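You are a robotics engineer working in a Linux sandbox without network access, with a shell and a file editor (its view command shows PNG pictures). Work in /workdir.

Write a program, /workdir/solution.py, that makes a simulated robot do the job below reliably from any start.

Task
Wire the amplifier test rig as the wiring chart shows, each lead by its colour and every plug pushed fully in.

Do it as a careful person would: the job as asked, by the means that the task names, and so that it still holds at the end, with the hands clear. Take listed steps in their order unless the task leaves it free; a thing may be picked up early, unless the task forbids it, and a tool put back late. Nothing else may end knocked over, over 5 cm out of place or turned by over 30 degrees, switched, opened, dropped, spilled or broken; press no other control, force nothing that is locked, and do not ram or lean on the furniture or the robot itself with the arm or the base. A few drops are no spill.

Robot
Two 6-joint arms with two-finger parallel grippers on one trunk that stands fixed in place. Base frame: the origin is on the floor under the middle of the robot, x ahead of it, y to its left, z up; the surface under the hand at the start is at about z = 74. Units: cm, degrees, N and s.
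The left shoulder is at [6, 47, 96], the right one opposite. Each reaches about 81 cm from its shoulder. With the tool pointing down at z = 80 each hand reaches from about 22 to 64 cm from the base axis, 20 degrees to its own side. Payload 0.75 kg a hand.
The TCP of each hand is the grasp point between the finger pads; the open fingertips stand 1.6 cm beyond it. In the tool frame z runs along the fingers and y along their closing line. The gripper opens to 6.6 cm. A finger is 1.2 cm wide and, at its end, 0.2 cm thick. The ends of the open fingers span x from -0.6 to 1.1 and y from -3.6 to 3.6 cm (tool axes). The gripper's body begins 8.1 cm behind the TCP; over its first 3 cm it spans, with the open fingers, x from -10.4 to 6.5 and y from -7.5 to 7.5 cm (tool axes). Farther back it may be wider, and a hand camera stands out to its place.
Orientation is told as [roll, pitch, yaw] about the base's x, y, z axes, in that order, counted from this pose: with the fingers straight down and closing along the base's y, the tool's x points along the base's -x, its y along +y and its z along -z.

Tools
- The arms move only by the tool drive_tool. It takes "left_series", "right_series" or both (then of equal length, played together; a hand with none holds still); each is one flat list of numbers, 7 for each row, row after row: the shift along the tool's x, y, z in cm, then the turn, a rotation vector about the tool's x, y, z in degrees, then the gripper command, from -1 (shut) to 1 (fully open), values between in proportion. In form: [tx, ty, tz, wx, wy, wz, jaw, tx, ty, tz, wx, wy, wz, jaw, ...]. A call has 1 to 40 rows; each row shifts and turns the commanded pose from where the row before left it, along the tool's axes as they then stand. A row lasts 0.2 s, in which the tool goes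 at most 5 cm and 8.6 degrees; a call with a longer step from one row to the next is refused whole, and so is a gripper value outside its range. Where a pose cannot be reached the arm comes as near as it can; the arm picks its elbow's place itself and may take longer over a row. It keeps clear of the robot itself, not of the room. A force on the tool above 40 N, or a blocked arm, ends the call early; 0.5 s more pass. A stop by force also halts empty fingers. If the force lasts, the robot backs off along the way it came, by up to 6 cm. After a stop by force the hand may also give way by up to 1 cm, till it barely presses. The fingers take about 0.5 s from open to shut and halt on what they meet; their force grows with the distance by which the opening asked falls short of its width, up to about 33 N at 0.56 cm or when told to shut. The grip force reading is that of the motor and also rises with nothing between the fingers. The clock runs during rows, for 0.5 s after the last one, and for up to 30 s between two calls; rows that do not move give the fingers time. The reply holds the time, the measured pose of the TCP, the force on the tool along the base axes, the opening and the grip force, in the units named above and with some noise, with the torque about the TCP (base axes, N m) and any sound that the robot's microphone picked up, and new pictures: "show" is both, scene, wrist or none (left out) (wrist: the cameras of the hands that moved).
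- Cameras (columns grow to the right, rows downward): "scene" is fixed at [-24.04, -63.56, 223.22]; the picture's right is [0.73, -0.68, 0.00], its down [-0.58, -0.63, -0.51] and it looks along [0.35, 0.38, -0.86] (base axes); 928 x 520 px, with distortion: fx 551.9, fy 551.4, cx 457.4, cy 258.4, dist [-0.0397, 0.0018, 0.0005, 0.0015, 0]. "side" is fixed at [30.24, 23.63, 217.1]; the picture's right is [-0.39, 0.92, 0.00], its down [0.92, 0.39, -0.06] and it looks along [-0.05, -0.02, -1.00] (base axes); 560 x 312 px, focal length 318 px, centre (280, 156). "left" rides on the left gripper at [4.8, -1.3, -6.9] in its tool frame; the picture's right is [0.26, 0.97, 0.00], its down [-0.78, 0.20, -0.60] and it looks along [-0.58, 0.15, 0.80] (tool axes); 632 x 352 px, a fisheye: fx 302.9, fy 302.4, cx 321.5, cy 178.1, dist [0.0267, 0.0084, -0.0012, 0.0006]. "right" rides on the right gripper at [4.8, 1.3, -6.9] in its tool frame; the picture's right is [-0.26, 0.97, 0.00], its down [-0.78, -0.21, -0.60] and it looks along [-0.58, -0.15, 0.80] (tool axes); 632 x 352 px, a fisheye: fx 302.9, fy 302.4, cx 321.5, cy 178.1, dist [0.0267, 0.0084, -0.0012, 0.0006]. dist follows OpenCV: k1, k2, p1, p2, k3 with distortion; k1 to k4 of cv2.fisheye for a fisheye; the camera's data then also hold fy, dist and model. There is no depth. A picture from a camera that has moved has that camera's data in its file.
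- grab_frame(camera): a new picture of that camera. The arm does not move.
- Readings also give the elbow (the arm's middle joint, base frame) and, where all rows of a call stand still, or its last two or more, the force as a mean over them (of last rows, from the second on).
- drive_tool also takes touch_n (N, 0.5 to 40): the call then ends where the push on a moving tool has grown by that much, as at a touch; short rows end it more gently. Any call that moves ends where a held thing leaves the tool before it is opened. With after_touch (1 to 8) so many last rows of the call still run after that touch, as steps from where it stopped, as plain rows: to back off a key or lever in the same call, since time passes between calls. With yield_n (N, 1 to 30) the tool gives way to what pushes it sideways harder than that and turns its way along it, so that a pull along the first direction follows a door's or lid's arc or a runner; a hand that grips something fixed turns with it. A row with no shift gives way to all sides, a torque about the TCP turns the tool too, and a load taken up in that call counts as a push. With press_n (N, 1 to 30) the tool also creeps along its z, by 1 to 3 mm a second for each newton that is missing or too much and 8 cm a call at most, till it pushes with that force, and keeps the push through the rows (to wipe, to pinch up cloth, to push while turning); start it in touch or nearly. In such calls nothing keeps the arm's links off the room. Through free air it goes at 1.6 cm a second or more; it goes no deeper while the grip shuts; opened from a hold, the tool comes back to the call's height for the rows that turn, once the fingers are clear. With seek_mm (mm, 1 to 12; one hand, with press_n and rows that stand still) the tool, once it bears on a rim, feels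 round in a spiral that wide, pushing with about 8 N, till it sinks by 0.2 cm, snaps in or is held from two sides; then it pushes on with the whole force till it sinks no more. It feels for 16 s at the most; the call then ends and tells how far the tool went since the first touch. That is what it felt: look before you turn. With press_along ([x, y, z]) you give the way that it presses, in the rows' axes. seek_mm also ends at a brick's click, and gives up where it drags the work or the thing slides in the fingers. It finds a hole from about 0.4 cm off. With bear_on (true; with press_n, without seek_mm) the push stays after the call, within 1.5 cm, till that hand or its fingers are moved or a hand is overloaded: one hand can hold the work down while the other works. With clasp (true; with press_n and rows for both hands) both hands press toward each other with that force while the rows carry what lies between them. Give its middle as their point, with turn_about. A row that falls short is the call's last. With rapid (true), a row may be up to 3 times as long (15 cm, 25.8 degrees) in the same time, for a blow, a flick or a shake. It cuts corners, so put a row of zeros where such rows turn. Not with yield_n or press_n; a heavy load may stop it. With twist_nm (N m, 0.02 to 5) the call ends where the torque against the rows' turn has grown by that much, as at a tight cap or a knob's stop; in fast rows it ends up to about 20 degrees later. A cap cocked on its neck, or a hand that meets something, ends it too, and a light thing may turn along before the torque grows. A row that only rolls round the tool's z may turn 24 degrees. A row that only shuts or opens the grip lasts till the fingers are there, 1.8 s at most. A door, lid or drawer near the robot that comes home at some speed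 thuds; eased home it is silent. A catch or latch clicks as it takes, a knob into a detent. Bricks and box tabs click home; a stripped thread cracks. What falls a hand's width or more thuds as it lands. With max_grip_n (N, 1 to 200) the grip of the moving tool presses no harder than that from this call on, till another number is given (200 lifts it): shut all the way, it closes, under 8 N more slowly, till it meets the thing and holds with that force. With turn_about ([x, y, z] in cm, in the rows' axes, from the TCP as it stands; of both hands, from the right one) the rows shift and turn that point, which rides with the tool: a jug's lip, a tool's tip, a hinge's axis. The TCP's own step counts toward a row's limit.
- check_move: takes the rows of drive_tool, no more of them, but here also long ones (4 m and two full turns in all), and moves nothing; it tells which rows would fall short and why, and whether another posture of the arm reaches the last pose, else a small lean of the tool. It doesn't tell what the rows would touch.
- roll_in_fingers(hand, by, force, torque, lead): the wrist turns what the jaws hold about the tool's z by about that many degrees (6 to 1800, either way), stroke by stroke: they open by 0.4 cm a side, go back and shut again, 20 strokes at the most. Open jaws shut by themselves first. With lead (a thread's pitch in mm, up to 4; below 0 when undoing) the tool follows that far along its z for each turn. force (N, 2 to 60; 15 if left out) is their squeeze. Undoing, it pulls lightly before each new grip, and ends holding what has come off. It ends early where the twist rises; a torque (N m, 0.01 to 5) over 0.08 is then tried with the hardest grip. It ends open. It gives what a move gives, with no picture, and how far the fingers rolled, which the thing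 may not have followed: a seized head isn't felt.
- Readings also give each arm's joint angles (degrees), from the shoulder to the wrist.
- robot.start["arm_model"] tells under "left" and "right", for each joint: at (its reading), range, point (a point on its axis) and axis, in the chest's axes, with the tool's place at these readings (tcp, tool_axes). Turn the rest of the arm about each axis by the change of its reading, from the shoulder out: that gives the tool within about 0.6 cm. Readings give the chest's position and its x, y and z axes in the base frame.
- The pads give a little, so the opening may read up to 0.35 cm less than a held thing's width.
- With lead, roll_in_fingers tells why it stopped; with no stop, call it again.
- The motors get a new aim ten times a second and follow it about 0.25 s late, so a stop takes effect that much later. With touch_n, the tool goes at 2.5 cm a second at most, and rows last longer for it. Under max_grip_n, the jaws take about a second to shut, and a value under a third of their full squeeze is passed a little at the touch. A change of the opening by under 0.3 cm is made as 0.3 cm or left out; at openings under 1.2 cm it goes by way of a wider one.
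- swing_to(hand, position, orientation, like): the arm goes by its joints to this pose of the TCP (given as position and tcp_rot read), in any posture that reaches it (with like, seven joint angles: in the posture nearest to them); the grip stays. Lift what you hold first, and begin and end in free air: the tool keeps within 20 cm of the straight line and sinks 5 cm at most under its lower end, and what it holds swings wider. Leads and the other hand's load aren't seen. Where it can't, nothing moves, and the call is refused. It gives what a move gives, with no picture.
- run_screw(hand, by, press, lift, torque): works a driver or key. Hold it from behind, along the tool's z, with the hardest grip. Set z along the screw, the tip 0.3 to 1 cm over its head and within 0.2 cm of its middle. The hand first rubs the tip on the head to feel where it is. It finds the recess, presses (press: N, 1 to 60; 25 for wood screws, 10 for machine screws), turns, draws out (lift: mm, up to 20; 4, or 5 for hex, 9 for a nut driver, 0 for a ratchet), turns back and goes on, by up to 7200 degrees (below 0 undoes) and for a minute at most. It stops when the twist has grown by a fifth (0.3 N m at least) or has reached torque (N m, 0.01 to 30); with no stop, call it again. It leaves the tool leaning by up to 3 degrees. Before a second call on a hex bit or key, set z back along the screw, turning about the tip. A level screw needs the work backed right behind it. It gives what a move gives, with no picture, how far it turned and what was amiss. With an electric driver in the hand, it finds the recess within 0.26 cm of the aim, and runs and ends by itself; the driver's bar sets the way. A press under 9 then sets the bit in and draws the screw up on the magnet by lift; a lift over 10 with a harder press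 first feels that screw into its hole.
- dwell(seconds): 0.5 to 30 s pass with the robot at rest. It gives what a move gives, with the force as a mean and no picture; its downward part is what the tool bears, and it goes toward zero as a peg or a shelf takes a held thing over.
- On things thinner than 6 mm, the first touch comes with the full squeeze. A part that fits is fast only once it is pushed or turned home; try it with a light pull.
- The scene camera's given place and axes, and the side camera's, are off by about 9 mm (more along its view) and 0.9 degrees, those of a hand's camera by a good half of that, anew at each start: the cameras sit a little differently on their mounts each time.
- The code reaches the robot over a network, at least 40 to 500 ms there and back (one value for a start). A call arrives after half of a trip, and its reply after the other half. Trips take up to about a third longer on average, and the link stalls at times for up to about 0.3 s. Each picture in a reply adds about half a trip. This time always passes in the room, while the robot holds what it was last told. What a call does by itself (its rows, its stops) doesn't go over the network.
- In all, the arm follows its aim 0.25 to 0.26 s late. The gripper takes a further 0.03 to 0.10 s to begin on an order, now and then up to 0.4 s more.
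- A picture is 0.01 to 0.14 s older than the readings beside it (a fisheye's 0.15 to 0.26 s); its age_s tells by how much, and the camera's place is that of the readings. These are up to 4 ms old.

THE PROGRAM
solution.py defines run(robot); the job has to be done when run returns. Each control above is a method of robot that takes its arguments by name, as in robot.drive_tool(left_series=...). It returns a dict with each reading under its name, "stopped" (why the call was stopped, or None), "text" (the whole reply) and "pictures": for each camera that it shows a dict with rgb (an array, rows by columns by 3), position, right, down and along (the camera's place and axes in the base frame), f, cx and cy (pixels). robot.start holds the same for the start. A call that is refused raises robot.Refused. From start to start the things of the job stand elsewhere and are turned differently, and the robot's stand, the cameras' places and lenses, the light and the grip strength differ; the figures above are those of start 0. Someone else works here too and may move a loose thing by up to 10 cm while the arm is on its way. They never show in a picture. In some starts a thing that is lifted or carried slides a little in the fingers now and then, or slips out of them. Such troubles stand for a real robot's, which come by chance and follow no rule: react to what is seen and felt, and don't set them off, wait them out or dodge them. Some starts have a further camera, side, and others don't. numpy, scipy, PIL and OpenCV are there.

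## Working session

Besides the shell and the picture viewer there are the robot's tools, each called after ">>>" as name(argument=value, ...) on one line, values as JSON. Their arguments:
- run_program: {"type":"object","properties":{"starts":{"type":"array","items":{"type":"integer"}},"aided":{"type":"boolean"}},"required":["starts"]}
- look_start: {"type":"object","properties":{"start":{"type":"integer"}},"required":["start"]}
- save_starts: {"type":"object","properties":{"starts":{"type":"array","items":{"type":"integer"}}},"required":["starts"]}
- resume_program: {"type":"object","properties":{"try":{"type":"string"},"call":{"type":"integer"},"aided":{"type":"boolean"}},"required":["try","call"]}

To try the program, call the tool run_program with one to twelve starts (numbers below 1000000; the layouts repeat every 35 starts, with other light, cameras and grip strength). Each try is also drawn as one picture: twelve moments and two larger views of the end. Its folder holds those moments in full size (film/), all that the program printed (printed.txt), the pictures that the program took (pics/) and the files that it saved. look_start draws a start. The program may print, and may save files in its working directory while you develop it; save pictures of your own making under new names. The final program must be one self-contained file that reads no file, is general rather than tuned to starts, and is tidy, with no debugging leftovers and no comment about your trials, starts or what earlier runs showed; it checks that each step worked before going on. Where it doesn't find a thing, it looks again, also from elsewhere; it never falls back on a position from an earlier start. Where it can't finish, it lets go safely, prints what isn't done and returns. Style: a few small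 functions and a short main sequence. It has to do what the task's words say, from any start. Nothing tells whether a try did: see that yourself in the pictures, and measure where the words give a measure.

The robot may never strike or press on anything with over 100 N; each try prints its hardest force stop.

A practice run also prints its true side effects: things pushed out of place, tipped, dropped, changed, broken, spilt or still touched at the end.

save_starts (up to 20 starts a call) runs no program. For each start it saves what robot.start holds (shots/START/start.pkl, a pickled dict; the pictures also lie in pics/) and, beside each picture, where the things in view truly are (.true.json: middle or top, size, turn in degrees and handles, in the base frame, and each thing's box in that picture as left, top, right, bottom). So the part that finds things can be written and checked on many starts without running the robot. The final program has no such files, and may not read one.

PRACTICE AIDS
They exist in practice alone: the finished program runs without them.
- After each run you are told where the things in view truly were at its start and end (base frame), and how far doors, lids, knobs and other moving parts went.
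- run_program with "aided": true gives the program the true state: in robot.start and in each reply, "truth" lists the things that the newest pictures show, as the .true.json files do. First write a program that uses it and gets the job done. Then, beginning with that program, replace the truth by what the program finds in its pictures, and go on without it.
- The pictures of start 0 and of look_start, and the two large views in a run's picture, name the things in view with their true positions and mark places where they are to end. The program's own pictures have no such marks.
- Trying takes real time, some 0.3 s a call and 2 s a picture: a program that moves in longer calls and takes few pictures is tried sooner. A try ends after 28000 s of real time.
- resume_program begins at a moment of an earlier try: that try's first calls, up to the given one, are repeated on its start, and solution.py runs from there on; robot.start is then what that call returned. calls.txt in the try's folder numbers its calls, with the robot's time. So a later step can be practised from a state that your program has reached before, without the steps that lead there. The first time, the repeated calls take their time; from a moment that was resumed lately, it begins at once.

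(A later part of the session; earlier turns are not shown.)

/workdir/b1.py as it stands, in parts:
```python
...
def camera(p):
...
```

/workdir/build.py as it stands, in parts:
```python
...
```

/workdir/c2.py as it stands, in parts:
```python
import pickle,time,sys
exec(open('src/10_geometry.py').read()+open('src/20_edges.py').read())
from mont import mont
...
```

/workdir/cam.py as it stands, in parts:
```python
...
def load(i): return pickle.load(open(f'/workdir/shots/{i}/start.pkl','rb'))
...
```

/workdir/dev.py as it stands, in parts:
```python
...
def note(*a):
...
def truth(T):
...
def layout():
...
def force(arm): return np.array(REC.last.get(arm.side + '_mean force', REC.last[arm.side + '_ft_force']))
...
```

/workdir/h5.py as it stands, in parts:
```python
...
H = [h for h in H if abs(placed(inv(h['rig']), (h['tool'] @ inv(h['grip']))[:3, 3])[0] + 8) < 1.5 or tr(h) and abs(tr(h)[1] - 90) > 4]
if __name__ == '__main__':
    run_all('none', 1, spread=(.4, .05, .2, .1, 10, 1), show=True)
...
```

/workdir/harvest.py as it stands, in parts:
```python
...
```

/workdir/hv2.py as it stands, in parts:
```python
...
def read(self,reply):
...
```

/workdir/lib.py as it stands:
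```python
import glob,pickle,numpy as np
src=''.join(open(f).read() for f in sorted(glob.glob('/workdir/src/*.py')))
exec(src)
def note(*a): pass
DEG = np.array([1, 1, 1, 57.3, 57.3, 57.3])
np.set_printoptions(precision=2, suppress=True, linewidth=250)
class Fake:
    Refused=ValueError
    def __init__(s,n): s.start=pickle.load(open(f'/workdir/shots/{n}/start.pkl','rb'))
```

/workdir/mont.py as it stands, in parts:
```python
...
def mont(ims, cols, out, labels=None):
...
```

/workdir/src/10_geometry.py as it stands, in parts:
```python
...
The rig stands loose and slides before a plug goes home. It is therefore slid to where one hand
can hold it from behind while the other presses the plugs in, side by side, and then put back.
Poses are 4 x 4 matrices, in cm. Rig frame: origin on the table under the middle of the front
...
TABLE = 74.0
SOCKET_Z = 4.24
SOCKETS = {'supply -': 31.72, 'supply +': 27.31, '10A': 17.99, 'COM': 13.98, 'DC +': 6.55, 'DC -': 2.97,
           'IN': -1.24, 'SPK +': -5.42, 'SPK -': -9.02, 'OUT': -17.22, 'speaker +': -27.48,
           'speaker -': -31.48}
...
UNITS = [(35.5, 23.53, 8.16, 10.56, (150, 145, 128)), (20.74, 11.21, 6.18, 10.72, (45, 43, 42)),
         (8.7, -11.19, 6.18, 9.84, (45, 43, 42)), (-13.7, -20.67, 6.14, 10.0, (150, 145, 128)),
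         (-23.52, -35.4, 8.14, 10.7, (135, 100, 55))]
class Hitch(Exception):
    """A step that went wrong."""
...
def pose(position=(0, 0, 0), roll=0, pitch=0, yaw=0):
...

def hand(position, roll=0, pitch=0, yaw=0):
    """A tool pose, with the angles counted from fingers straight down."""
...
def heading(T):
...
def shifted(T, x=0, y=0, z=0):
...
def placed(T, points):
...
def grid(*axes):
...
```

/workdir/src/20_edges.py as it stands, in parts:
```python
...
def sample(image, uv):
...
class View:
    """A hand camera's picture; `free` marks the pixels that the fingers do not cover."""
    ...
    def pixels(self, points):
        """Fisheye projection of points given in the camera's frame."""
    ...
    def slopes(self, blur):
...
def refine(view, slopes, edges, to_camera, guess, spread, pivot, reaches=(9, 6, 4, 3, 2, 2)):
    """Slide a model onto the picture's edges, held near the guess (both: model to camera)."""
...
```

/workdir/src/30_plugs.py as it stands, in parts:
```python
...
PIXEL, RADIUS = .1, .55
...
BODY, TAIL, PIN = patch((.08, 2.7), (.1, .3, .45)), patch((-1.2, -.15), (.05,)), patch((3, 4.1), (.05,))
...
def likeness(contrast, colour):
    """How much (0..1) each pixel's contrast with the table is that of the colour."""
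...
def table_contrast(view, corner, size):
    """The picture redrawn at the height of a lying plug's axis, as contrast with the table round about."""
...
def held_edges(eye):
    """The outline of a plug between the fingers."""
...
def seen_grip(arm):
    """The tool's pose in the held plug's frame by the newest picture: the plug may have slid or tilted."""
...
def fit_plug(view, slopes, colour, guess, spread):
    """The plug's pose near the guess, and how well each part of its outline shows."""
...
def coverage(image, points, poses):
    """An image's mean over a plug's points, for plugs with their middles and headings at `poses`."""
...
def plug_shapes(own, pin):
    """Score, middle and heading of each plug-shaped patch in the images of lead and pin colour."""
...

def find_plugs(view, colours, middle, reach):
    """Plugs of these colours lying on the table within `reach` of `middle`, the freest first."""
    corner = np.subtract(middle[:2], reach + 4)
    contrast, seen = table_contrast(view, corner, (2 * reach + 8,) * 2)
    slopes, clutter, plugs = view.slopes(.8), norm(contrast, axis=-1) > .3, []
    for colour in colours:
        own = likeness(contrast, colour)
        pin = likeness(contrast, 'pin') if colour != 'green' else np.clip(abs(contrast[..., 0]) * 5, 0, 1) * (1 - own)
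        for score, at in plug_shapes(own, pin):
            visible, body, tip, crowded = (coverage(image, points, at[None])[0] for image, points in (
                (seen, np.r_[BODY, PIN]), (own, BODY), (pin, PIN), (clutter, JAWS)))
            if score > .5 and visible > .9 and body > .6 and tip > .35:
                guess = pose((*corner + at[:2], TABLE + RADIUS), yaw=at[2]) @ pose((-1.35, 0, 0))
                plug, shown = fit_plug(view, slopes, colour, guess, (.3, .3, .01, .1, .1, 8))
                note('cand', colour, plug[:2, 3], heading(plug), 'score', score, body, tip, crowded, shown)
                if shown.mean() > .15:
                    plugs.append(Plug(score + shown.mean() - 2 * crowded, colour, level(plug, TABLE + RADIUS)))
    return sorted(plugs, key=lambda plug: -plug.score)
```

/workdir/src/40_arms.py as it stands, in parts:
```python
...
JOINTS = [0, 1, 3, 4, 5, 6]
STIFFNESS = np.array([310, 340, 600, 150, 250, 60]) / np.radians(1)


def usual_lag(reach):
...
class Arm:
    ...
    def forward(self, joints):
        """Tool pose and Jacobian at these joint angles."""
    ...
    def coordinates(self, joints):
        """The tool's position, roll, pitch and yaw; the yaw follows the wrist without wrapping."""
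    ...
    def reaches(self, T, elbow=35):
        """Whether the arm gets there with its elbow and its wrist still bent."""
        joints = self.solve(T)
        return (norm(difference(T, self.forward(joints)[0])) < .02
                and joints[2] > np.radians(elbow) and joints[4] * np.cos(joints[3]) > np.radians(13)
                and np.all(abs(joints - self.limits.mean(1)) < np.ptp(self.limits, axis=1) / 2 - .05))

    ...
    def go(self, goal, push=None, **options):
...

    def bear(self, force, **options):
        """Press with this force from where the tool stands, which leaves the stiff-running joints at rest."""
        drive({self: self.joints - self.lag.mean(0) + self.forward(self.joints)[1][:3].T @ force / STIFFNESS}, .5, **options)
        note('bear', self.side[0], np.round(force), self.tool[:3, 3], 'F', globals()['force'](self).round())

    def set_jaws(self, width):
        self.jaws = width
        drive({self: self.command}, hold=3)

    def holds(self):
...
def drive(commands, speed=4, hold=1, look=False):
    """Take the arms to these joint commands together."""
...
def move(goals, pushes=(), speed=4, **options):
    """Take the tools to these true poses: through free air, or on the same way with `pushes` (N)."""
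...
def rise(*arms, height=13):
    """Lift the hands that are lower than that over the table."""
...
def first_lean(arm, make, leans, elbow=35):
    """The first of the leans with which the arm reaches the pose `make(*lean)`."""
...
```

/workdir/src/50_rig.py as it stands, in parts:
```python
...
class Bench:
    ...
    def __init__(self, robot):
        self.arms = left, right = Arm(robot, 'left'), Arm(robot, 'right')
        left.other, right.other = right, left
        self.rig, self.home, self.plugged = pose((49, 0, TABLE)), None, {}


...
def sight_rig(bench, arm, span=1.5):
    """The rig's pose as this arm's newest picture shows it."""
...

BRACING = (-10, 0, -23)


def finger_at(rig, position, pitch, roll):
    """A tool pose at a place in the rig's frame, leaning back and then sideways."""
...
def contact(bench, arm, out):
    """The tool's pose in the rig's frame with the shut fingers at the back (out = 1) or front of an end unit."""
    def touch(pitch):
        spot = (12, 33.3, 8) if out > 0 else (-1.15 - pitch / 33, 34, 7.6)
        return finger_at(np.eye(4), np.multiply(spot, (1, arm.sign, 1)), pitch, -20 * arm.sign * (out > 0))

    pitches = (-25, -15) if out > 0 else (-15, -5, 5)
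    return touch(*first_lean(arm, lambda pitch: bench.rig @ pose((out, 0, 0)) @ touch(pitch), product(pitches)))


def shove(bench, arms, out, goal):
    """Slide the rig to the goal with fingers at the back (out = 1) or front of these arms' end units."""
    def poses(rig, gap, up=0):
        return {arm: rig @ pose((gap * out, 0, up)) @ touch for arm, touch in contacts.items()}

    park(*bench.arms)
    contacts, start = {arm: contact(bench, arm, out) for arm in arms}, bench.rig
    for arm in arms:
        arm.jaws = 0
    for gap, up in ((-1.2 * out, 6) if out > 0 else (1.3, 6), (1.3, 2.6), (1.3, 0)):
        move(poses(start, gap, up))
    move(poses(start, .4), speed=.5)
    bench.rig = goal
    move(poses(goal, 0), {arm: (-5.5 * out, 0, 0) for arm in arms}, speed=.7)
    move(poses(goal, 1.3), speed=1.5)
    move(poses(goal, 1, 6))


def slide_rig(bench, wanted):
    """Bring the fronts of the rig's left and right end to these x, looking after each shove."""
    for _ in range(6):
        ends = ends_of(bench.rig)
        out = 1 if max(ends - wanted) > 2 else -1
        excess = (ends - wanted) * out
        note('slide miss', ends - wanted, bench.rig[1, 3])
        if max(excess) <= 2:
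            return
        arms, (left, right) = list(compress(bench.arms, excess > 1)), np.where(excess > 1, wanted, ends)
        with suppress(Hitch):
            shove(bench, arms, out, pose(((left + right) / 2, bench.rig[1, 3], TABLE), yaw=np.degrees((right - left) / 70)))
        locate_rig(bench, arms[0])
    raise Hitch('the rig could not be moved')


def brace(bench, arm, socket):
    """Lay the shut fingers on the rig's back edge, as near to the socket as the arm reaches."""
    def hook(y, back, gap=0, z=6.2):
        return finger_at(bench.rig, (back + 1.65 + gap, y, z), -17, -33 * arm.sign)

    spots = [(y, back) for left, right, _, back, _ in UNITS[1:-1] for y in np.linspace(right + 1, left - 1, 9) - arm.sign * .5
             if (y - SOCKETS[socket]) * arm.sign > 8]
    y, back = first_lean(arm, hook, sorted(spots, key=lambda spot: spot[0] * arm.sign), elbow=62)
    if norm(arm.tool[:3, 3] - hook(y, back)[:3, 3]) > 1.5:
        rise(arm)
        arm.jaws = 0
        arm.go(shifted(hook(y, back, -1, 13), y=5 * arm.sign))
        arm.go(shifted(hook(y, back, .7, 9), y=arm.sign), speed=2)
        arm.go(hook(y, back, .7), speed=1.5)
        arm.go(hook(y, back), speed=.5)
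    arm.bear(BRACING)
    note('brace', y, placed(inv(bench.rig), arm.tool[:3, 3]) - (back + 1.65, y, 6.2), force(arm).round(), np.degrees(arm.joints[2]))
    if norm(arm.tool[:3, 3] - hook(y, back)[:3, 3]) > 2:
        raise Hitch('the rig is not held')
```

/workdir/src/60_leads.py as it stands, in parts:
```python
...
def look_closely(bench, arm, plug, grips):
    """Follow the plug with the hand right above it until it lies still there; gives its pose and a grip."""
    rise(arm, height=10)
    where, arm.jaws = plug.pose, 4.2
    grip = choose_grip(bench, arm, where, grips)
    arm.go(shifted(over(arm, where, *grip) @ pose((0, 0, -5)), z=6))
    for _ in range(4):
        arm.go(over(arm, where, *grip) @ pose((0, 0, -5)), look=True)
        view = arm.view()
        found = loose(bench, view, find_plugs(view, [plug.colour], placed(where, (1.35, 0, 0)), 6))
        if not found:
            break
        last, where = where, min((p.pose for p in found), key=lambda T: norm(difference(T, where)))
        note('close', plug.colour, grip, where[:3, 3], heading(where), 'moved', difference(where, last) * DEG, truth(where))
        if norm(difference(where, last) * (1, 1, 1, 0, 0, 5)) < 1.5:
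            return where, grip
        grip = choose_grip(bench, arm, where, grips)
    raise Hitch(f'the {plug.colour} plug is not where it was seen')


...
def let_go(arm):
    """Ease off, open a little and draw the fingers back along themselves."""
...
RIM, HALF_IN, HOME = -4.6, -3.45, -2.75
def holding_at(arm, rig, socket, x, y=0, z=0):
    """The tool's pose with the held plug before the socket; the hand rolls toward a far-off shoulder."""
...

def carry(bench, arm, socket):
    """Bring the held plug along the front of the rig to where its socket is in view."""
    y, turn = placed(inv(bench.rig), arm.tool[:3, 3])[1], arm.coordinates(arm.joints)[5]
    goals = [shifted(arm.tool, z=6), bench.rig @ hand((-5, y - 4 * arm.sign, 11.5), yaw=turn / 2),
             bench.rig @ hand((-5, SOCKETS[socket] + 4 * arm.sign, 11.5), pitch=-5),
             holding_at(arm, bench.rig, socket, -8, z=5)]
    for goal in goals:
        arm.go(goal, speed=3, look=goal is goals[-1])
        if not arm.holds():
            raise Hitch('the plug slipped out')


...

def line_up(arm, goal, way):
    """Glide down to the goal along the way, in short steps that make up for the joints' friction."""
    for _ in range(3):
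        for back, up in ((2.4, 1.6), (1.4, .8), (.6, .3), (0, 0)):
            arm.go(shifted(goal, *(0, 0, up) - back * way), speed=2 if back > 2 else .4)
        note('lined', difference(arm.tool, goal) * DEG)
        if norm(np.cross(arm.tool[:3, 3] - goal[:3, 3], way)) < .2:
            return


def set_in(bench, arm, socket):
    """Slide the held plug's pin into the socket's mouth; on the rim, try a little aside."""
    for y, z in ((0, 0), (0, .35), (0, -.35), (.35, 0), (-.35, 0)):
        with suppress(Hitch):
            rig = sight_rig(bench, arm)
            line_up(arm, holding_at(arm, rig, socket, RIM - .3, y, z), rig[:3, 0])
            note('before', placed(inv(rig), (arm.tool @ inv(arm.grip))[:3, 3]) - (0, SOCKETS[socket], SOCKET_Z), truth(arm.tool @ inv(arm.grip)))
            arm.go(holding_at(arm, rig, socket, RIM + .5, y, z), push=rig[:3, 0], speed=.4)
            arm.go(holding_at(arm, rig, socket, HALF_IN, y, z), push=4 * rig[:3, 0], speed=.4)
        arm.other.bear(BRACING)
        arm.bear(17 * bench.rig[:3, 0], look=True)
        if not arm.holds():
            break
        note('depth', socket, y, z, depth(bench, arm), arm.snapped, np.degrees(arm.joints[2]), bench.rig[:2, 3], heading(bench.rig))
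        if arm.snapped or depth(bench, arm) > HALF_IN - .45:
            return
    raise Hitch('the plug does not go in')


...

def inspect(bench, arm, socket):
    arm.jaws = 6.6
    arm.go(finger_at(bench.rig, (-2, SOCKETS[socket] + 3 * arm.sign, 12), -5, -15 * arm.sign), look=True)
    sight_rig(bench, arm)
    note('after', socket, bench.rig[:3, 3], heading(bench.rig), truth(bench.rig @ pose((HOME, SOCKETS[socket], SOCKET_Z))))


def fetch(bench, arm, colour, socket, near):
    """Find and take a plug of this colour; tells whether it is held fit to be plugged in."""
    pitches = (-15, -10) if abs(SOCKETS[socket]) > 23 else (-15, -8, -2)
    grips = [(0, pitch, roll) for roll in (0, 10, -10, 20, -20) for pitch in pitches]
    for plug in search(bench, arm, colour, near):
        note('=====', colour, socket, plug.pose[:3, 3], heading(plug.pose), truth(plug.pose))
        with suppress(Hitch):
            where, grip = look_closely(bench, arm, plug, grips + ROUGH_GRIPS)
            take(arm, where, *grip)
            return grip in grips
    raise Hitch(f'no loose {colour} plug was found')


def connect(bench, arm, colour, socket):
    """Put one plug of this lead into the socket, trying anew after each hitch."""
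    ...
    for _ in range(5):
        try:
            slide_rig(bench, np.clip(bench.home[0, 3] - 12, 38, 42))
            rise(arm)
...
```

```bash
cd /workdir && (time python harvest.py runs/036_start33 runs/036_start13 runs/036_start7 runs/036_start0) 2>&1 | tail -12; cat > w3.py <<'E'
exec(open('lib.py').read()); from mont import mont
def mk(d):
    v=View(d['pic'],d['w']); v.camera=d['camera']; v.free=d['free'].astype(np.float32); return v
if __name__=='__main__':
  ims=[];lab=[]
  for f in sorted(glob.glob('views/*.pkl')):
    for d in pickle.load(open(f,'rb')):
        if d['reach']==6 and (not d['found'] or d['colours']==['white']):
            v=mk(d); corner=np.subtract(d['middle'][:2],10); c,seen=table_contrast(v,corner,(20,20)); own=likeness(c,d['colours'][0])
            P=grid(corner[0]+np.arange(200)*.1,corner[1]+np.arange(200)*.1,[74.55])[:,:,0]
            a=sample(v.lens['rgb'],v.pixels(placed(inv(v.camera),P)))[40:160,40:160,::-1]
            ims+= [cv2.resize(np.hstack([a,np.dstack([own[40:160,40:160]*255]*3).astype(np.uint8)]),None,fx=1.5,fy=1.5)]; lab.append(f"{f[7:9]}.{f[15:-4]}:{d['call']} {d['colours'][0]} {len(d['found'])}")
  mont(ims,3,'v/a.png',lab); print(lab)
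E
python w3.py
```

```text
calls 302 sim 583.5 real 22
runs/036_start13 11
Not done: the yellow lead is not fully in COM
Not done: the yellow lead is not fully in DC +
calls 372 sim 631.7 real 30
runs/036_start7 37
calls 343 sim 608.4 real 34
runs/036_start0 12

real	2m8.076s
user	1m58.613s
sys	0m3.860s
['34.13:30 white 1', '34.13:62 white 0', '34.13:67 white 0', '34.13:72 white 0', '34.13:98 white 0', '34.7:30 white 1', '34.7:62 white 0', '34.7:72 white 0', '34.7:94 white 0', '34.7:104 white 0', '36.33:494 white 3', '36.33:556 white 0', '36.33:565 white 0', '36.33:579 white 0', '36.33:583 white 0', '36.33:592 white 0']
```

View /workdir/v/a.png

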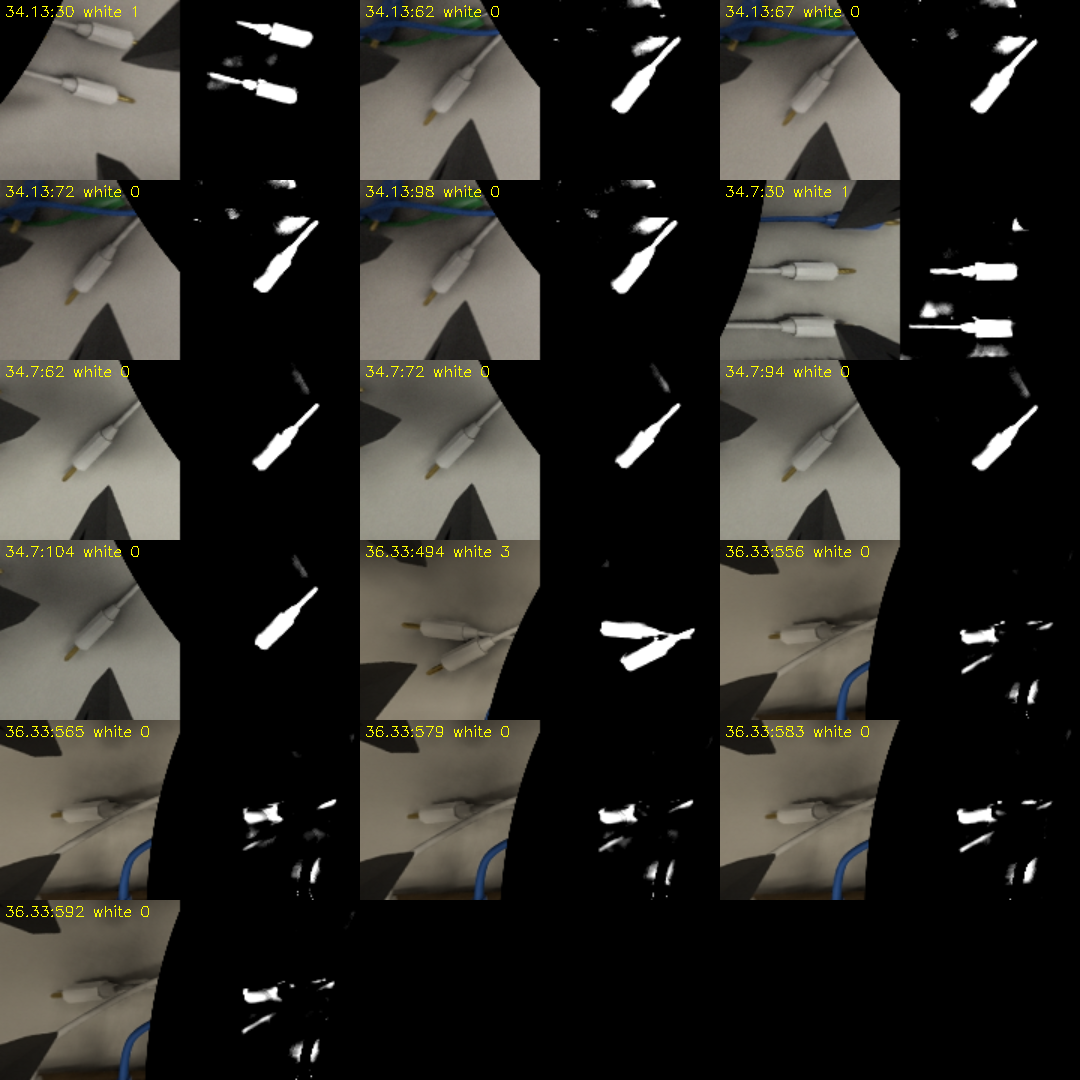

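```bash
cd /workdir && cat > w4.py <<'E'
exec(open('w3.py').read().rsplit("\nif __name__", 1)[0])
for d in pickle.load(open('views/036_start33.pkl','rb')):
    if d['reach']==6 and d['colours']==['white']:
        view=mk(d); corner=np.subtract(d['middle'][:2],10); contrast,seen=table_contrast(view,corner,(20,20)); own=likeness(contrast,'white'); pin=likeness(contrast,'pin'); slopes=view.slopes(.8)
        for score,at in plug_shapes(own,pin):
            visible, body, tip = (coverage(image, points, at[None])[0] for image, points in ((seen, np.r_[BODY, PIN]), (own, BODY), (pin, PIN)))
            guess = pose((*corner + at[:2], TABLE + RADIUS), yaw=at[2]) @ pose((-1.35, 0, 0))
            plug, shown = fit_plug(view, slopes, 'white', guess, (.3, .3, .01, .1, .1, 8))
            tc=inv(view.camera)@guess; e=held_edges(inv(tc)[:3,3]); 
            f=max((refine(view,slopes,e,tc@pose((x,0,0)),tc,(.6,.3,.01,.1,.1,8),(1.3,0,0),(6,3,2)) for x in (-.6,-.3,0,.3,.6)),key=lambda f:f.score); P=view.camera@f.to_camera
            print(d['call'],np.array([score,visible,body,tip]),plug[:2,3],round(heading(plug)),shown,'|',P[:2,3],round(heading(P)),round(f.score),len(e))
E
python w4.py
```

```text
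494 [0.42 0.97 0.26 0.96] [ 39.83 -23.25] 108 [0.02 0.06 0.   0.16 0.23 0.04] | [ 39.71 -23.08] 105 8 77
494 [0.28 0.49 0.46 0.  ] [22.06 -7.8 ] -178 [0.   0.   0.02 0.07 0.07 0.  ] | [21.96 -7.76] -177 2 77
494 [0.28 0.49 0.46 0.  ] [22.06 -7.8 ] -178 [0.   0.   0.02 0.07 0.07 0.  ] | [21.96 -7.76] -177 2 77
494 [0.92 1.   0.9  1.  ] [ 30.36 -16.2 ] -96 [0.14 0.75 0.57 0.55 0.35 0.42] | [ 30.37 -16.24] -97 22 77
494 [0.49 0.97 0.51 0.9 ] [ 39.91 -16.14] -103 [0.1  0.18 0.   0.26 0.32 0.  ] | [ 39.75 -16.64] -106 9 77
494 [0.91 1.   0.97 0.99] [ 31.22 -15.1 ] -63 [0.15 0.32 0.53 0.59 0.66 0.47] | [ 31.24 -15.13] -64 20 77
494 [0.91 1.   0.98 0.95] [ 31.22 -15.1 ] -63 [0.15 0.31 0.52 0.58 0.68 0.47] | [ 31.24 -15.13] -64 19 77
494 [0.26 0.58 0.2  0.  ] [ 22.62 -17.69] -90 [0.03 0.   0.   0.   0.   0.23] | [ 22.64 -17.95] -92 3 77
494 [0.19 0.51 0.11 0.  ] [ 22.08 -18.78] -140 [0.43 0.   0.06 0.   0.   0.06] | [ 21.93 -18.88] -138 6 77
556 [0.47 0.72 0.73 0.  ] [ 41.47 -21.27] -172 [0.19 0.   0.17 0.   0.   0.33] | [ 42.29 -21.11] -176 13 77
556 [0.44 1.   0.56 0.53] [ 32.25 -16.01] -84 [0.21 0.22 0.4  0.09 0.37 0.4 ] | [ 32.34 -16.45] -85 15 77
556 [0.28 1.   0.19 0.89] [ 35.99 -14.34] -51 [0.01 0.03 0.26 0.06 0.08 0.01] | [ 36.14 -14.54] -52 5 77
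565 [0.45 0.91 0.62 0.95] [ 38.81 -21.45] 31 [0.   0.21 0.13 0.31 0.07 0.  ] | [ 39.5  -20.92] 31 6 77
565 [0.45 1.   0.58 0.56] [ 32.22 -16.01] -84 [0.2  0.22 0.39 0.16 0.29 0.37] | [ 32.31 -16.02] -86 14 77
565 [0.45 1.   0.56 0.6 ] [ 32.23 -16.  ] -84 [0.19 0.23 0.39 0.16 0.29 0.36] | [ 32.54 -16.01] -91 11 77
565 [0.27 1.   0.16 0.85] [ 36.07 -14.42] -53 [0.03 0.04 0.2  0.08 0.11 0.04] | [ 35.57 -13.89] -51 5 77
579 [0.45 0.7  0.64 0.  ] [ 41.01 -21.31] -171 [0.28 0.   0.   0.   0.   0.35] | [ 42.2  -21.22] -178 9 77
579 [0.47 1.   0.6  0.54] [ 32.25 -15.98] -83 [0.29 0.18 0.39 0.24 0.26 0.35] | [ 32.34 -16.44] -83 16 77
579 [0.48 1.   0.61 0.52] [ 32.24 -15.99] -83 [0.31 0.18 0.39 0.23 0.27 0.35] | [ 32.34 -16.44] -83 17 77
579 [0.45 0.75 0.69 0.  ] [ 41.37 -21.29] -172 [0.27 0.   0.11 0.   0.   0.31] | [ 42.19 -21.2 ] -178 10 77
583 [0.48 0.96 0.65 0.42] [ 41.53 -20.92] 173 [0.27 0.   0.   0.   0.   0.02] | [ 42.2  -20.79] 180 11 77
583 [0.49 1.   0.61 0.58] [ 32.29 -15.96] -84 [0.12 0.25 0.44 0.14 0.28 0.3 ] | [ 32.34 -16.45] -83 18 77
583 [0.3  1.   0.21 0.76] [ 36.   -14.27] -50 [0.06 0.04 0.27 0.   0.   0.  ] | [ 36.4  -14.72] -49 6 77
592 [0.53 0.83 0.86 0.  ] [ 41.3  -20.47] -164 [0.35 0.   0.04 0.   0.   0.33] | [ 42.13 -20.4 ] -169 10 77
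592 [0.42 1.   0.5  0.55] [ 32.27 -15.96] -84 [0.15 0.23 0.41 0.13 0.33 0.35] | [ 32.22 -16.  ] -84 15 77
```

```bash
cd /workdir && cp -r src src_old5 && python - <<'E'
def sub(p,*pairs):
    s=open(p).read()
    for a,b in pairs:
        assert s.count(a)==1,(p,a,s.count(a)); s=s.replace(a,b)
    open(p,'w').write(s)
def between(p,a,b,new):
    s=open(p).read(); i=s.index(a); j=s.index(b,i) if b else len(s); open(p,'w').write(s[:i]+new+s[j:])
sub('src/10_geometry.py',("while the other presses the plugs in, side by side, and then put back.","while the other presses the plugs in, and is then put back."))
sub('src/30_plugs.py',("def find_plugs(view, colours, middle, reach):\n    \"\"\"Plugs of these colours lying","def find_plugs(view, colours, middle, reach, least=.5):\n    \"\"\"Plugs of these colours lying"),
 ("if score > .5 and visible > .9 and body > .6 and tip > .35:","if score > least and visible > .9 and body > 1.2 * least and tip > .35:"))
sub('src/40_arms.py',("STIFFNESS = np.array([310, 340, 600, 150, 250, 60]) / np.radians(1)\n","STIFFNESS = np.array([310, 340, 600, 150, 250, 60]) / np.radians(1)\nWRIST_TO_TCP = 18.5\n"),
 ("joints[4] * np.cos(joints[3]) > np.radians(13)","joints[4] > np.radians(16) and abs(joints[3]) < np.radians(72)"))
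between('src/40_arms.py','    def bear(self','    def set_jaws','''    def pressing(self, force, boost=(0, 0, 0)):
        """Joint command that presses with this force from where the tool stands; the wrist alone adds `boost`."""
        T, J = self.forward(self.joints)
        return self.joints - self.lag.mean(0) + J.T @ np.r_[force, np.cross(WRIST_TO_TCP * T[:3, 2], boost)] / STIFFNESS

    def bear(self, force, **options):
        drive({self: self.pressing(force)}, .5, **options)
        note('bear', self.side[0], np.round(force), self.tool[:3, 3], 'F', globals()['force'](self).round())

''')
sub('src/50_rig.py',("self.rig, self.home, self.plugged = pose((49, 0, TABLE)), None, {}","self.rig, self.home, self.bracing, self.plugged = pose((49, 0, TABLE)), None, None, {}"),
 ("BRACING = (-10, 0, -23)\n\n\n",""),
 ("(-1.15 - pitch / 33, 34, 7.6)","(-.9, 34, 7.6)"),("(-15, -5, 5)","(-28, -20, -10)"),
 ("""    for gap, up in ((-1.2 * out, 6) if out > 0 else (1.3, 6), (1.3, 2.6), (1.3, 0)):
        move(poses(start, gap, up))
    move(poses(start, .4), speed=.5)
""","""    over_top, clear, speed = (-1.2, 1.3, .7) if out > 0 else (2.2, 2.2, .3)
    for gap, up in ((over_top, 6), (clear, 2.6), (clear, 0)):
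        move(poses(start, gap, up))
    move(poses(start, clear - .9), speed=.5)
"""),("for arm in arms}, speed=.7)\n    move(poses(goal, 1.3), speed=1.5)\n    move(poses(goal, 1, 6))","for arm in arms}, speed=speed)\n    note('shoved', *(force(arm).round() for arm in arms))\n    move(poses(goal, clear), speed=1.5)\n    move(poses(goal, clear - .3, 6))"),
 ('def slide_rig(bench, wanted):\n    """Bring the fronts of the rig\'s left and right end to these x, looking after each shove."""','def slide_rig(bench, wanted, short=2):\n    """Bring the fronts of the rig\'s ends to these x, or at most `short` nearer, looking after each shove."""'),
 ("if max(excess) <= 2:","if max(excess) <= (2 if out > 0 else short):"))
between('src/50_rig.py','def brace(',None,'''def brace(bench, arm, socket):
    """Lay the shut fingers lightly on the rig's back edge, as near to the socket as the arm reaches."""
    def hook(y, back, gap=0, z=6.5):
        return finger_at(bench.rig, (back + 1.5 + gap, y, z), -17, -33 * arm.sign)

    spots = [(y, back) for left, right, _, back, _ in UNITS[1:-1] for y in np.linspace(right + 1, left - 1, 9) - arm.sign * .5
             if (y - SOCKETS[socket]) * arm.sign > 8]
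    y, back = first_lean(arm, hook, sorted(spots, key=lambda spot: spot[0] * arm.sign), elbow=62)
    if norm(arm.tool[:3, 3] - hook(y, back)[:3, 3]) > 1.5:
        rise(arm)
        arm.jaws = 0
        arm.go(shifted(hook(y, back, -1, 13), y=5 * arm.sign))
        arm.go(shifted(hook(y, back, .5, 9), y=arm.sign), speed=2)
        arm.go(hook(y, back, .3), speed=1)
    bench.bracing = np.clip(.7 * abs(y - SOCKETS[socket]), 15, 22) * np.array([-.8, 0, -1])
    arm.bear((-10, 0, -10))
    note('brace', y, placed(inv(bench.rig), arm.tool[:3, 3]) - (back + 1.5, y, 6.5), force(arm).round(), np.degrees(arm.joints[2:5]).round())
    if norm(arm.tool[:3, 3] - hook(y, back)[:3, 3]) > 2:
        raise Hitch('the rig is not held')


''')
p='src/60_leads.py'
sub(p,("placed(where, (1.35, 0, 0)), 6))","placed(where, (1.35, 0, 0)), 6, .35))"),
 ("pitches = (-15, -10) if abs(SOCKETS[socket]) > 23 else (-15, -8, -2)","pitches = (-20, -15, -10) if is_tall(socket) else (-15, -8, -2)"),
 ("slide_rig(bench, np.clip(bench.home[0, 3] - 12, 38, 42))","slide_rig(bench, np.clip(bench.home[0, 3] - 12, 38, 42), short=3)"))
between(p,'def carry(','def line_up(','''def is_tall(socket):
    return abs(SOCKETS[socket]) > 23


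def carry(bench, arm, socket):
    """Bring the held plug along the front of the rig."""
    y, turn = placed(inv(bench.rig), arm.tool[:3, 3])[1], arm.coordinates(arm.joints)[5]
    for goal in (shifted(arm.tool, z=6), bench.rig @ hand((-5, y - 4 * arm.sign, 11.5), yaw=turn / 2),
                 bench.rig @ hand((-5, SOCKETS[socket] + 4 * arm.sign, 11.5), pitch=-5)):
        arm.go(goal, speed=3)
        if not arm.holds():
            raise Hitch('the plug slipped out')


def present(bench, arm, socket, slack):
    """Hold the plug where its socket is in view, and take its pose in the fingers anew if its tip is off by `slack`."""
    arm.go(holding_at(arm, bench.rig, socket, -8, z=5), speed=3, look=True)
    if not arm.holds():
        raise Hitch('the plug slipped out')
    seen = seen_grip(arm)
    off = placed(arm.grip @ inv(seen), (4.3, 0, 0)) - (4.3, 0, 0)
    note('present', off, 'lean', np.degrees(np.arcsin(arm.grip[0, 2])), np.degrees(np.arcsin(seen[0, 2])), truth(arm.tool @ inv(arm.grip)))
    if norm(off * (.6, 1, 1)) > slack:
        arm.grip = seen
    if not (8 if is_tall(socket) else -2) < np.degrees(np.arcsin(arm.grip[0, 2])) < 36:
        raise Hitch('the plug has turned in the fingers')


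def is_caught(bench, arm, least):
    """Whether the newest picture shows the held plug's shoulder beyond `least`, and so its pin in the socket."""
    tool = inv(sight_rig(bench, arm)) @ arm.tool
    depths = [placed(tool @ inv(grip), (2.7, 0, 0))[0] - 2.7 for grip in (arm.grip, seen_grip(arm))]
    note('depth', np.array(depths), arm.snapped, np.degrees(arm.joints[2]), bench.rig[:2, 3], heading(bench.rig), truth(arm.tool @ inv(arm.grip)))
    return arm.snapped or arm.holds() and depths[0] > least and depths[1] > least - .15


''')
between(p,'def set_in(','def inspect(','''def press(bench, arm, push, look=False):
    """Press the held plug toward its socket, and a little down, while the other hand holds against it."""
    way, share = bench.rig[:3, 0], min(.8 * push, 26)
    drive({arm: arm.pressing(share * way + min(push / 3, 9) * arm.tool[:3, 2], (push - share) * way),
           arm.other: arm.other.pressing(bench.bracing)}, .5, hold=2, look=look)


def set_in(bench, arm, socket):
    """Slide the held plug's pin into the socket's mouth; on the rim, look again and try a little aside."""
    for tried, (y, z) in enumerate(((0, 0), (0, 0), (0, .35), (0, -.35), (.35, 0), (-.35, 0))):
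        present(bench, arm, socket, 0 if tried else .25)
        with suppress(Hitch):
            rig = sight_rig(bench, arm)
            line_up(arm, holding_at(arm, rig, socket, RIM - .3, y, z), rig[:3, 0])
            note('before', socket, y, z, placed(inv(rig), (arm.tool @ inv(arm.grip))[:3, 3]) - (0, SOCKETS[socket], SOCKET_Z), truth(arm.tool @ inv(arm.grip)))
            arm.go(holding_at(arm, rig, socket, RIM + .5, y, z), push=rig[:3, 0], speed=.4)
            arm.go(holding_at(arm, rig, socket, HALF_IN, y, z), push=4 * rig[:3, 0], speed=.4)
            press(bench, arm, 16, look=True)
            if is_caught(bench, arm, HALF_IN - .38):
                return
        if arm.snapped:
            return
        arm.go(holding_at(arm, bench.rig, socket, RIM - 1.5), speed=.7)
    raise Hitch('the plug does not go in')


def press_home(bench, arm):
    """Press ever harder until the plug snaps in, or the grip or the rig gives way."""
    start = arm.tool[:3, 3]
    with suppress(Hitch):
        for push in (24, 30, 35, 40, 45):
            if not arm.snapped and (arm.tool[:3, 3] - start) @ bench.rig[:3, 0] < 1.2:
                press(bench, arm, push)
                note('press', push, arm.snapped, (arm.tool[:3, 3] - start), 'F', force(arm).round(), force(arm.other).round(), placed(inv(bench.rig), arm.other.tool[:3, 3]))


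def grip_behind(bench, arm, socket):
    """Move the grip to the tail of a half-set plug, so that the fingers bear on its shoulder."""
    arm.bear((0, 0, 0), look=True)
    rig = sight_rig(bench, arm)
    arm.set_jaws(1.9)
    brace(bench, arm.other, socket)
    for x in (-2.6, -2.1):
        arm.go(holding_at(arm, rig, socket, HALF_IN + x), speed=.5)
    arm.set_jaws(0)
    note('behind', arm.opening, placed(inv(rig), (arm.tool @ inv(arm.grip))[:3, 3]) - (0, SOCKETS[socket], SOCKET_Z), bench.rig[:2, 3], heading(bench.rig))
    if arm.opening > .15:
        press(bench, arm, 16)


def plug_in(bench, arm, socket):
    """Take the held plug to its socket, press it home and let go; tells whether it snapped in."""
    carry(bench, arm, socket)
    arm.snapped = False
    set_in(bench, arm, socket)
    press_home(bench, arm)
    if not arm.snapped:
        arm.bear((0, 0, 0), look=True)
        if not is_caught(bench, arm, HALF_IN - .15):
            raise Hitch('the plug is not in its socket')
    for _ in range(4):
        with suppress(Hitch):
            if not arm.snapped and arm.opening > .15:
                grip_behind(bench, arm, socket)
                press_home(bench, arm)
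    if not arm.snapped and arm.opening < .15:
        raise Hitch('the plug fell out')
    with suppress(Hitch):
        let_go(arm)
    return arm.snapped


''')
E
cat > exp.py <<'E'
_survey = survey
def survey(bench):
    global CHART
    _survey(bench)
    order = ['red'] if bench.home[1, 3] > 5 else ['blue'] if bench.home[1, 3] < -5 else ['yellow'] if layout() % 2 else ['white']
    CHART = {c: CHART[c] for c in order}
E
EXP=1 LIMIT="(330, 8)" python build.py; python - <<'E'
import json,glob
for n in range(35):
    T=json.load(open(glob.glob(f'/workdir/shots/{n}/pics/*scene*.true.json')[0]))
    T=T if isinstance(T,list) else T.get('things',T)
    a=[t for t in T if 'amplifier' in t['name']]
    print(n,[round(v) for v in (a[0].get('centre') or a[0].get('middle'))[:2]] if a else None,end='; ')
E
```

```text
1200 lines
0 None; 1 None; 2 None; 3 None; 4 None; 5 None; 6 None; 7 None; 8 None; 9 None; 10 None; 11 None; 12 None; 13 None; 14 None; 15 None; 16 None; 17 None; 18 None; 19 None; 20 None; 21 None; 22 None; 23 None; 24 None; 25 None; 26 None; 27 None; 28 None; 29 None; 30 None; 31 None; 32 None; 33 None; 34 None; 
```

```bash
cd /workdir && python - <<'E'
import json,glob,numpy as np
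for n in range(35):
    f=glob.glob(f'/workdir/shots/{n}/**/*scene*.true.json',recursive=True)[0]
    T=json.load(open(f)); T=T if isinstance(T,list) else T.get('things',T)
    if n==0: print([t['name'] for t in T]); print(T[0])
    a=[t for t in T if 'rig' in t['name'] or 'amp' in t['name']]
    print(n,[[round(v) for v in (t.get('centre') or t.get('middle') or t.get('top'))[:2]] for t in a][:1],end='; ')
E
```

```text
['patch lead', 'banana plug', 'banana plug', 'patch lead', 'banana plug', 'banana plug', 'patch lead', 'banana plug', 'banana plug', 'patch lead', 'jack plug', 'jack plug', 'patch lead', 'banana plug', 'banana plug', 'patch lead']
{'name': 'patch lead', 'centre': [36.1, 70.9, 74.2], 'corners': [[32.9, 77.2, 74.2], [36.0, 62.0, 74.6], [39.7, 62.8, 74.6], [36.1, 78.1, 74.2]], 'top_z': 74.6, 'box': [305, 129, 343, 153]}
0 []; 1 []; 2 []; 3 []; 4 []; 5 []; 6 []; 7 []; 8 []; 9 []; 10 []; 11 []; 12 []; 13 []; 14 []; 15 []; 16 []; 17 []; 18 []; 19 []; 20 []; 21 []; 22 []; 23 []; 24 []; 25 []; 26 []; 27 []; 28 []; 29 []; 30 []; 31 []; 32 []; 33 []; 34 []; 
```

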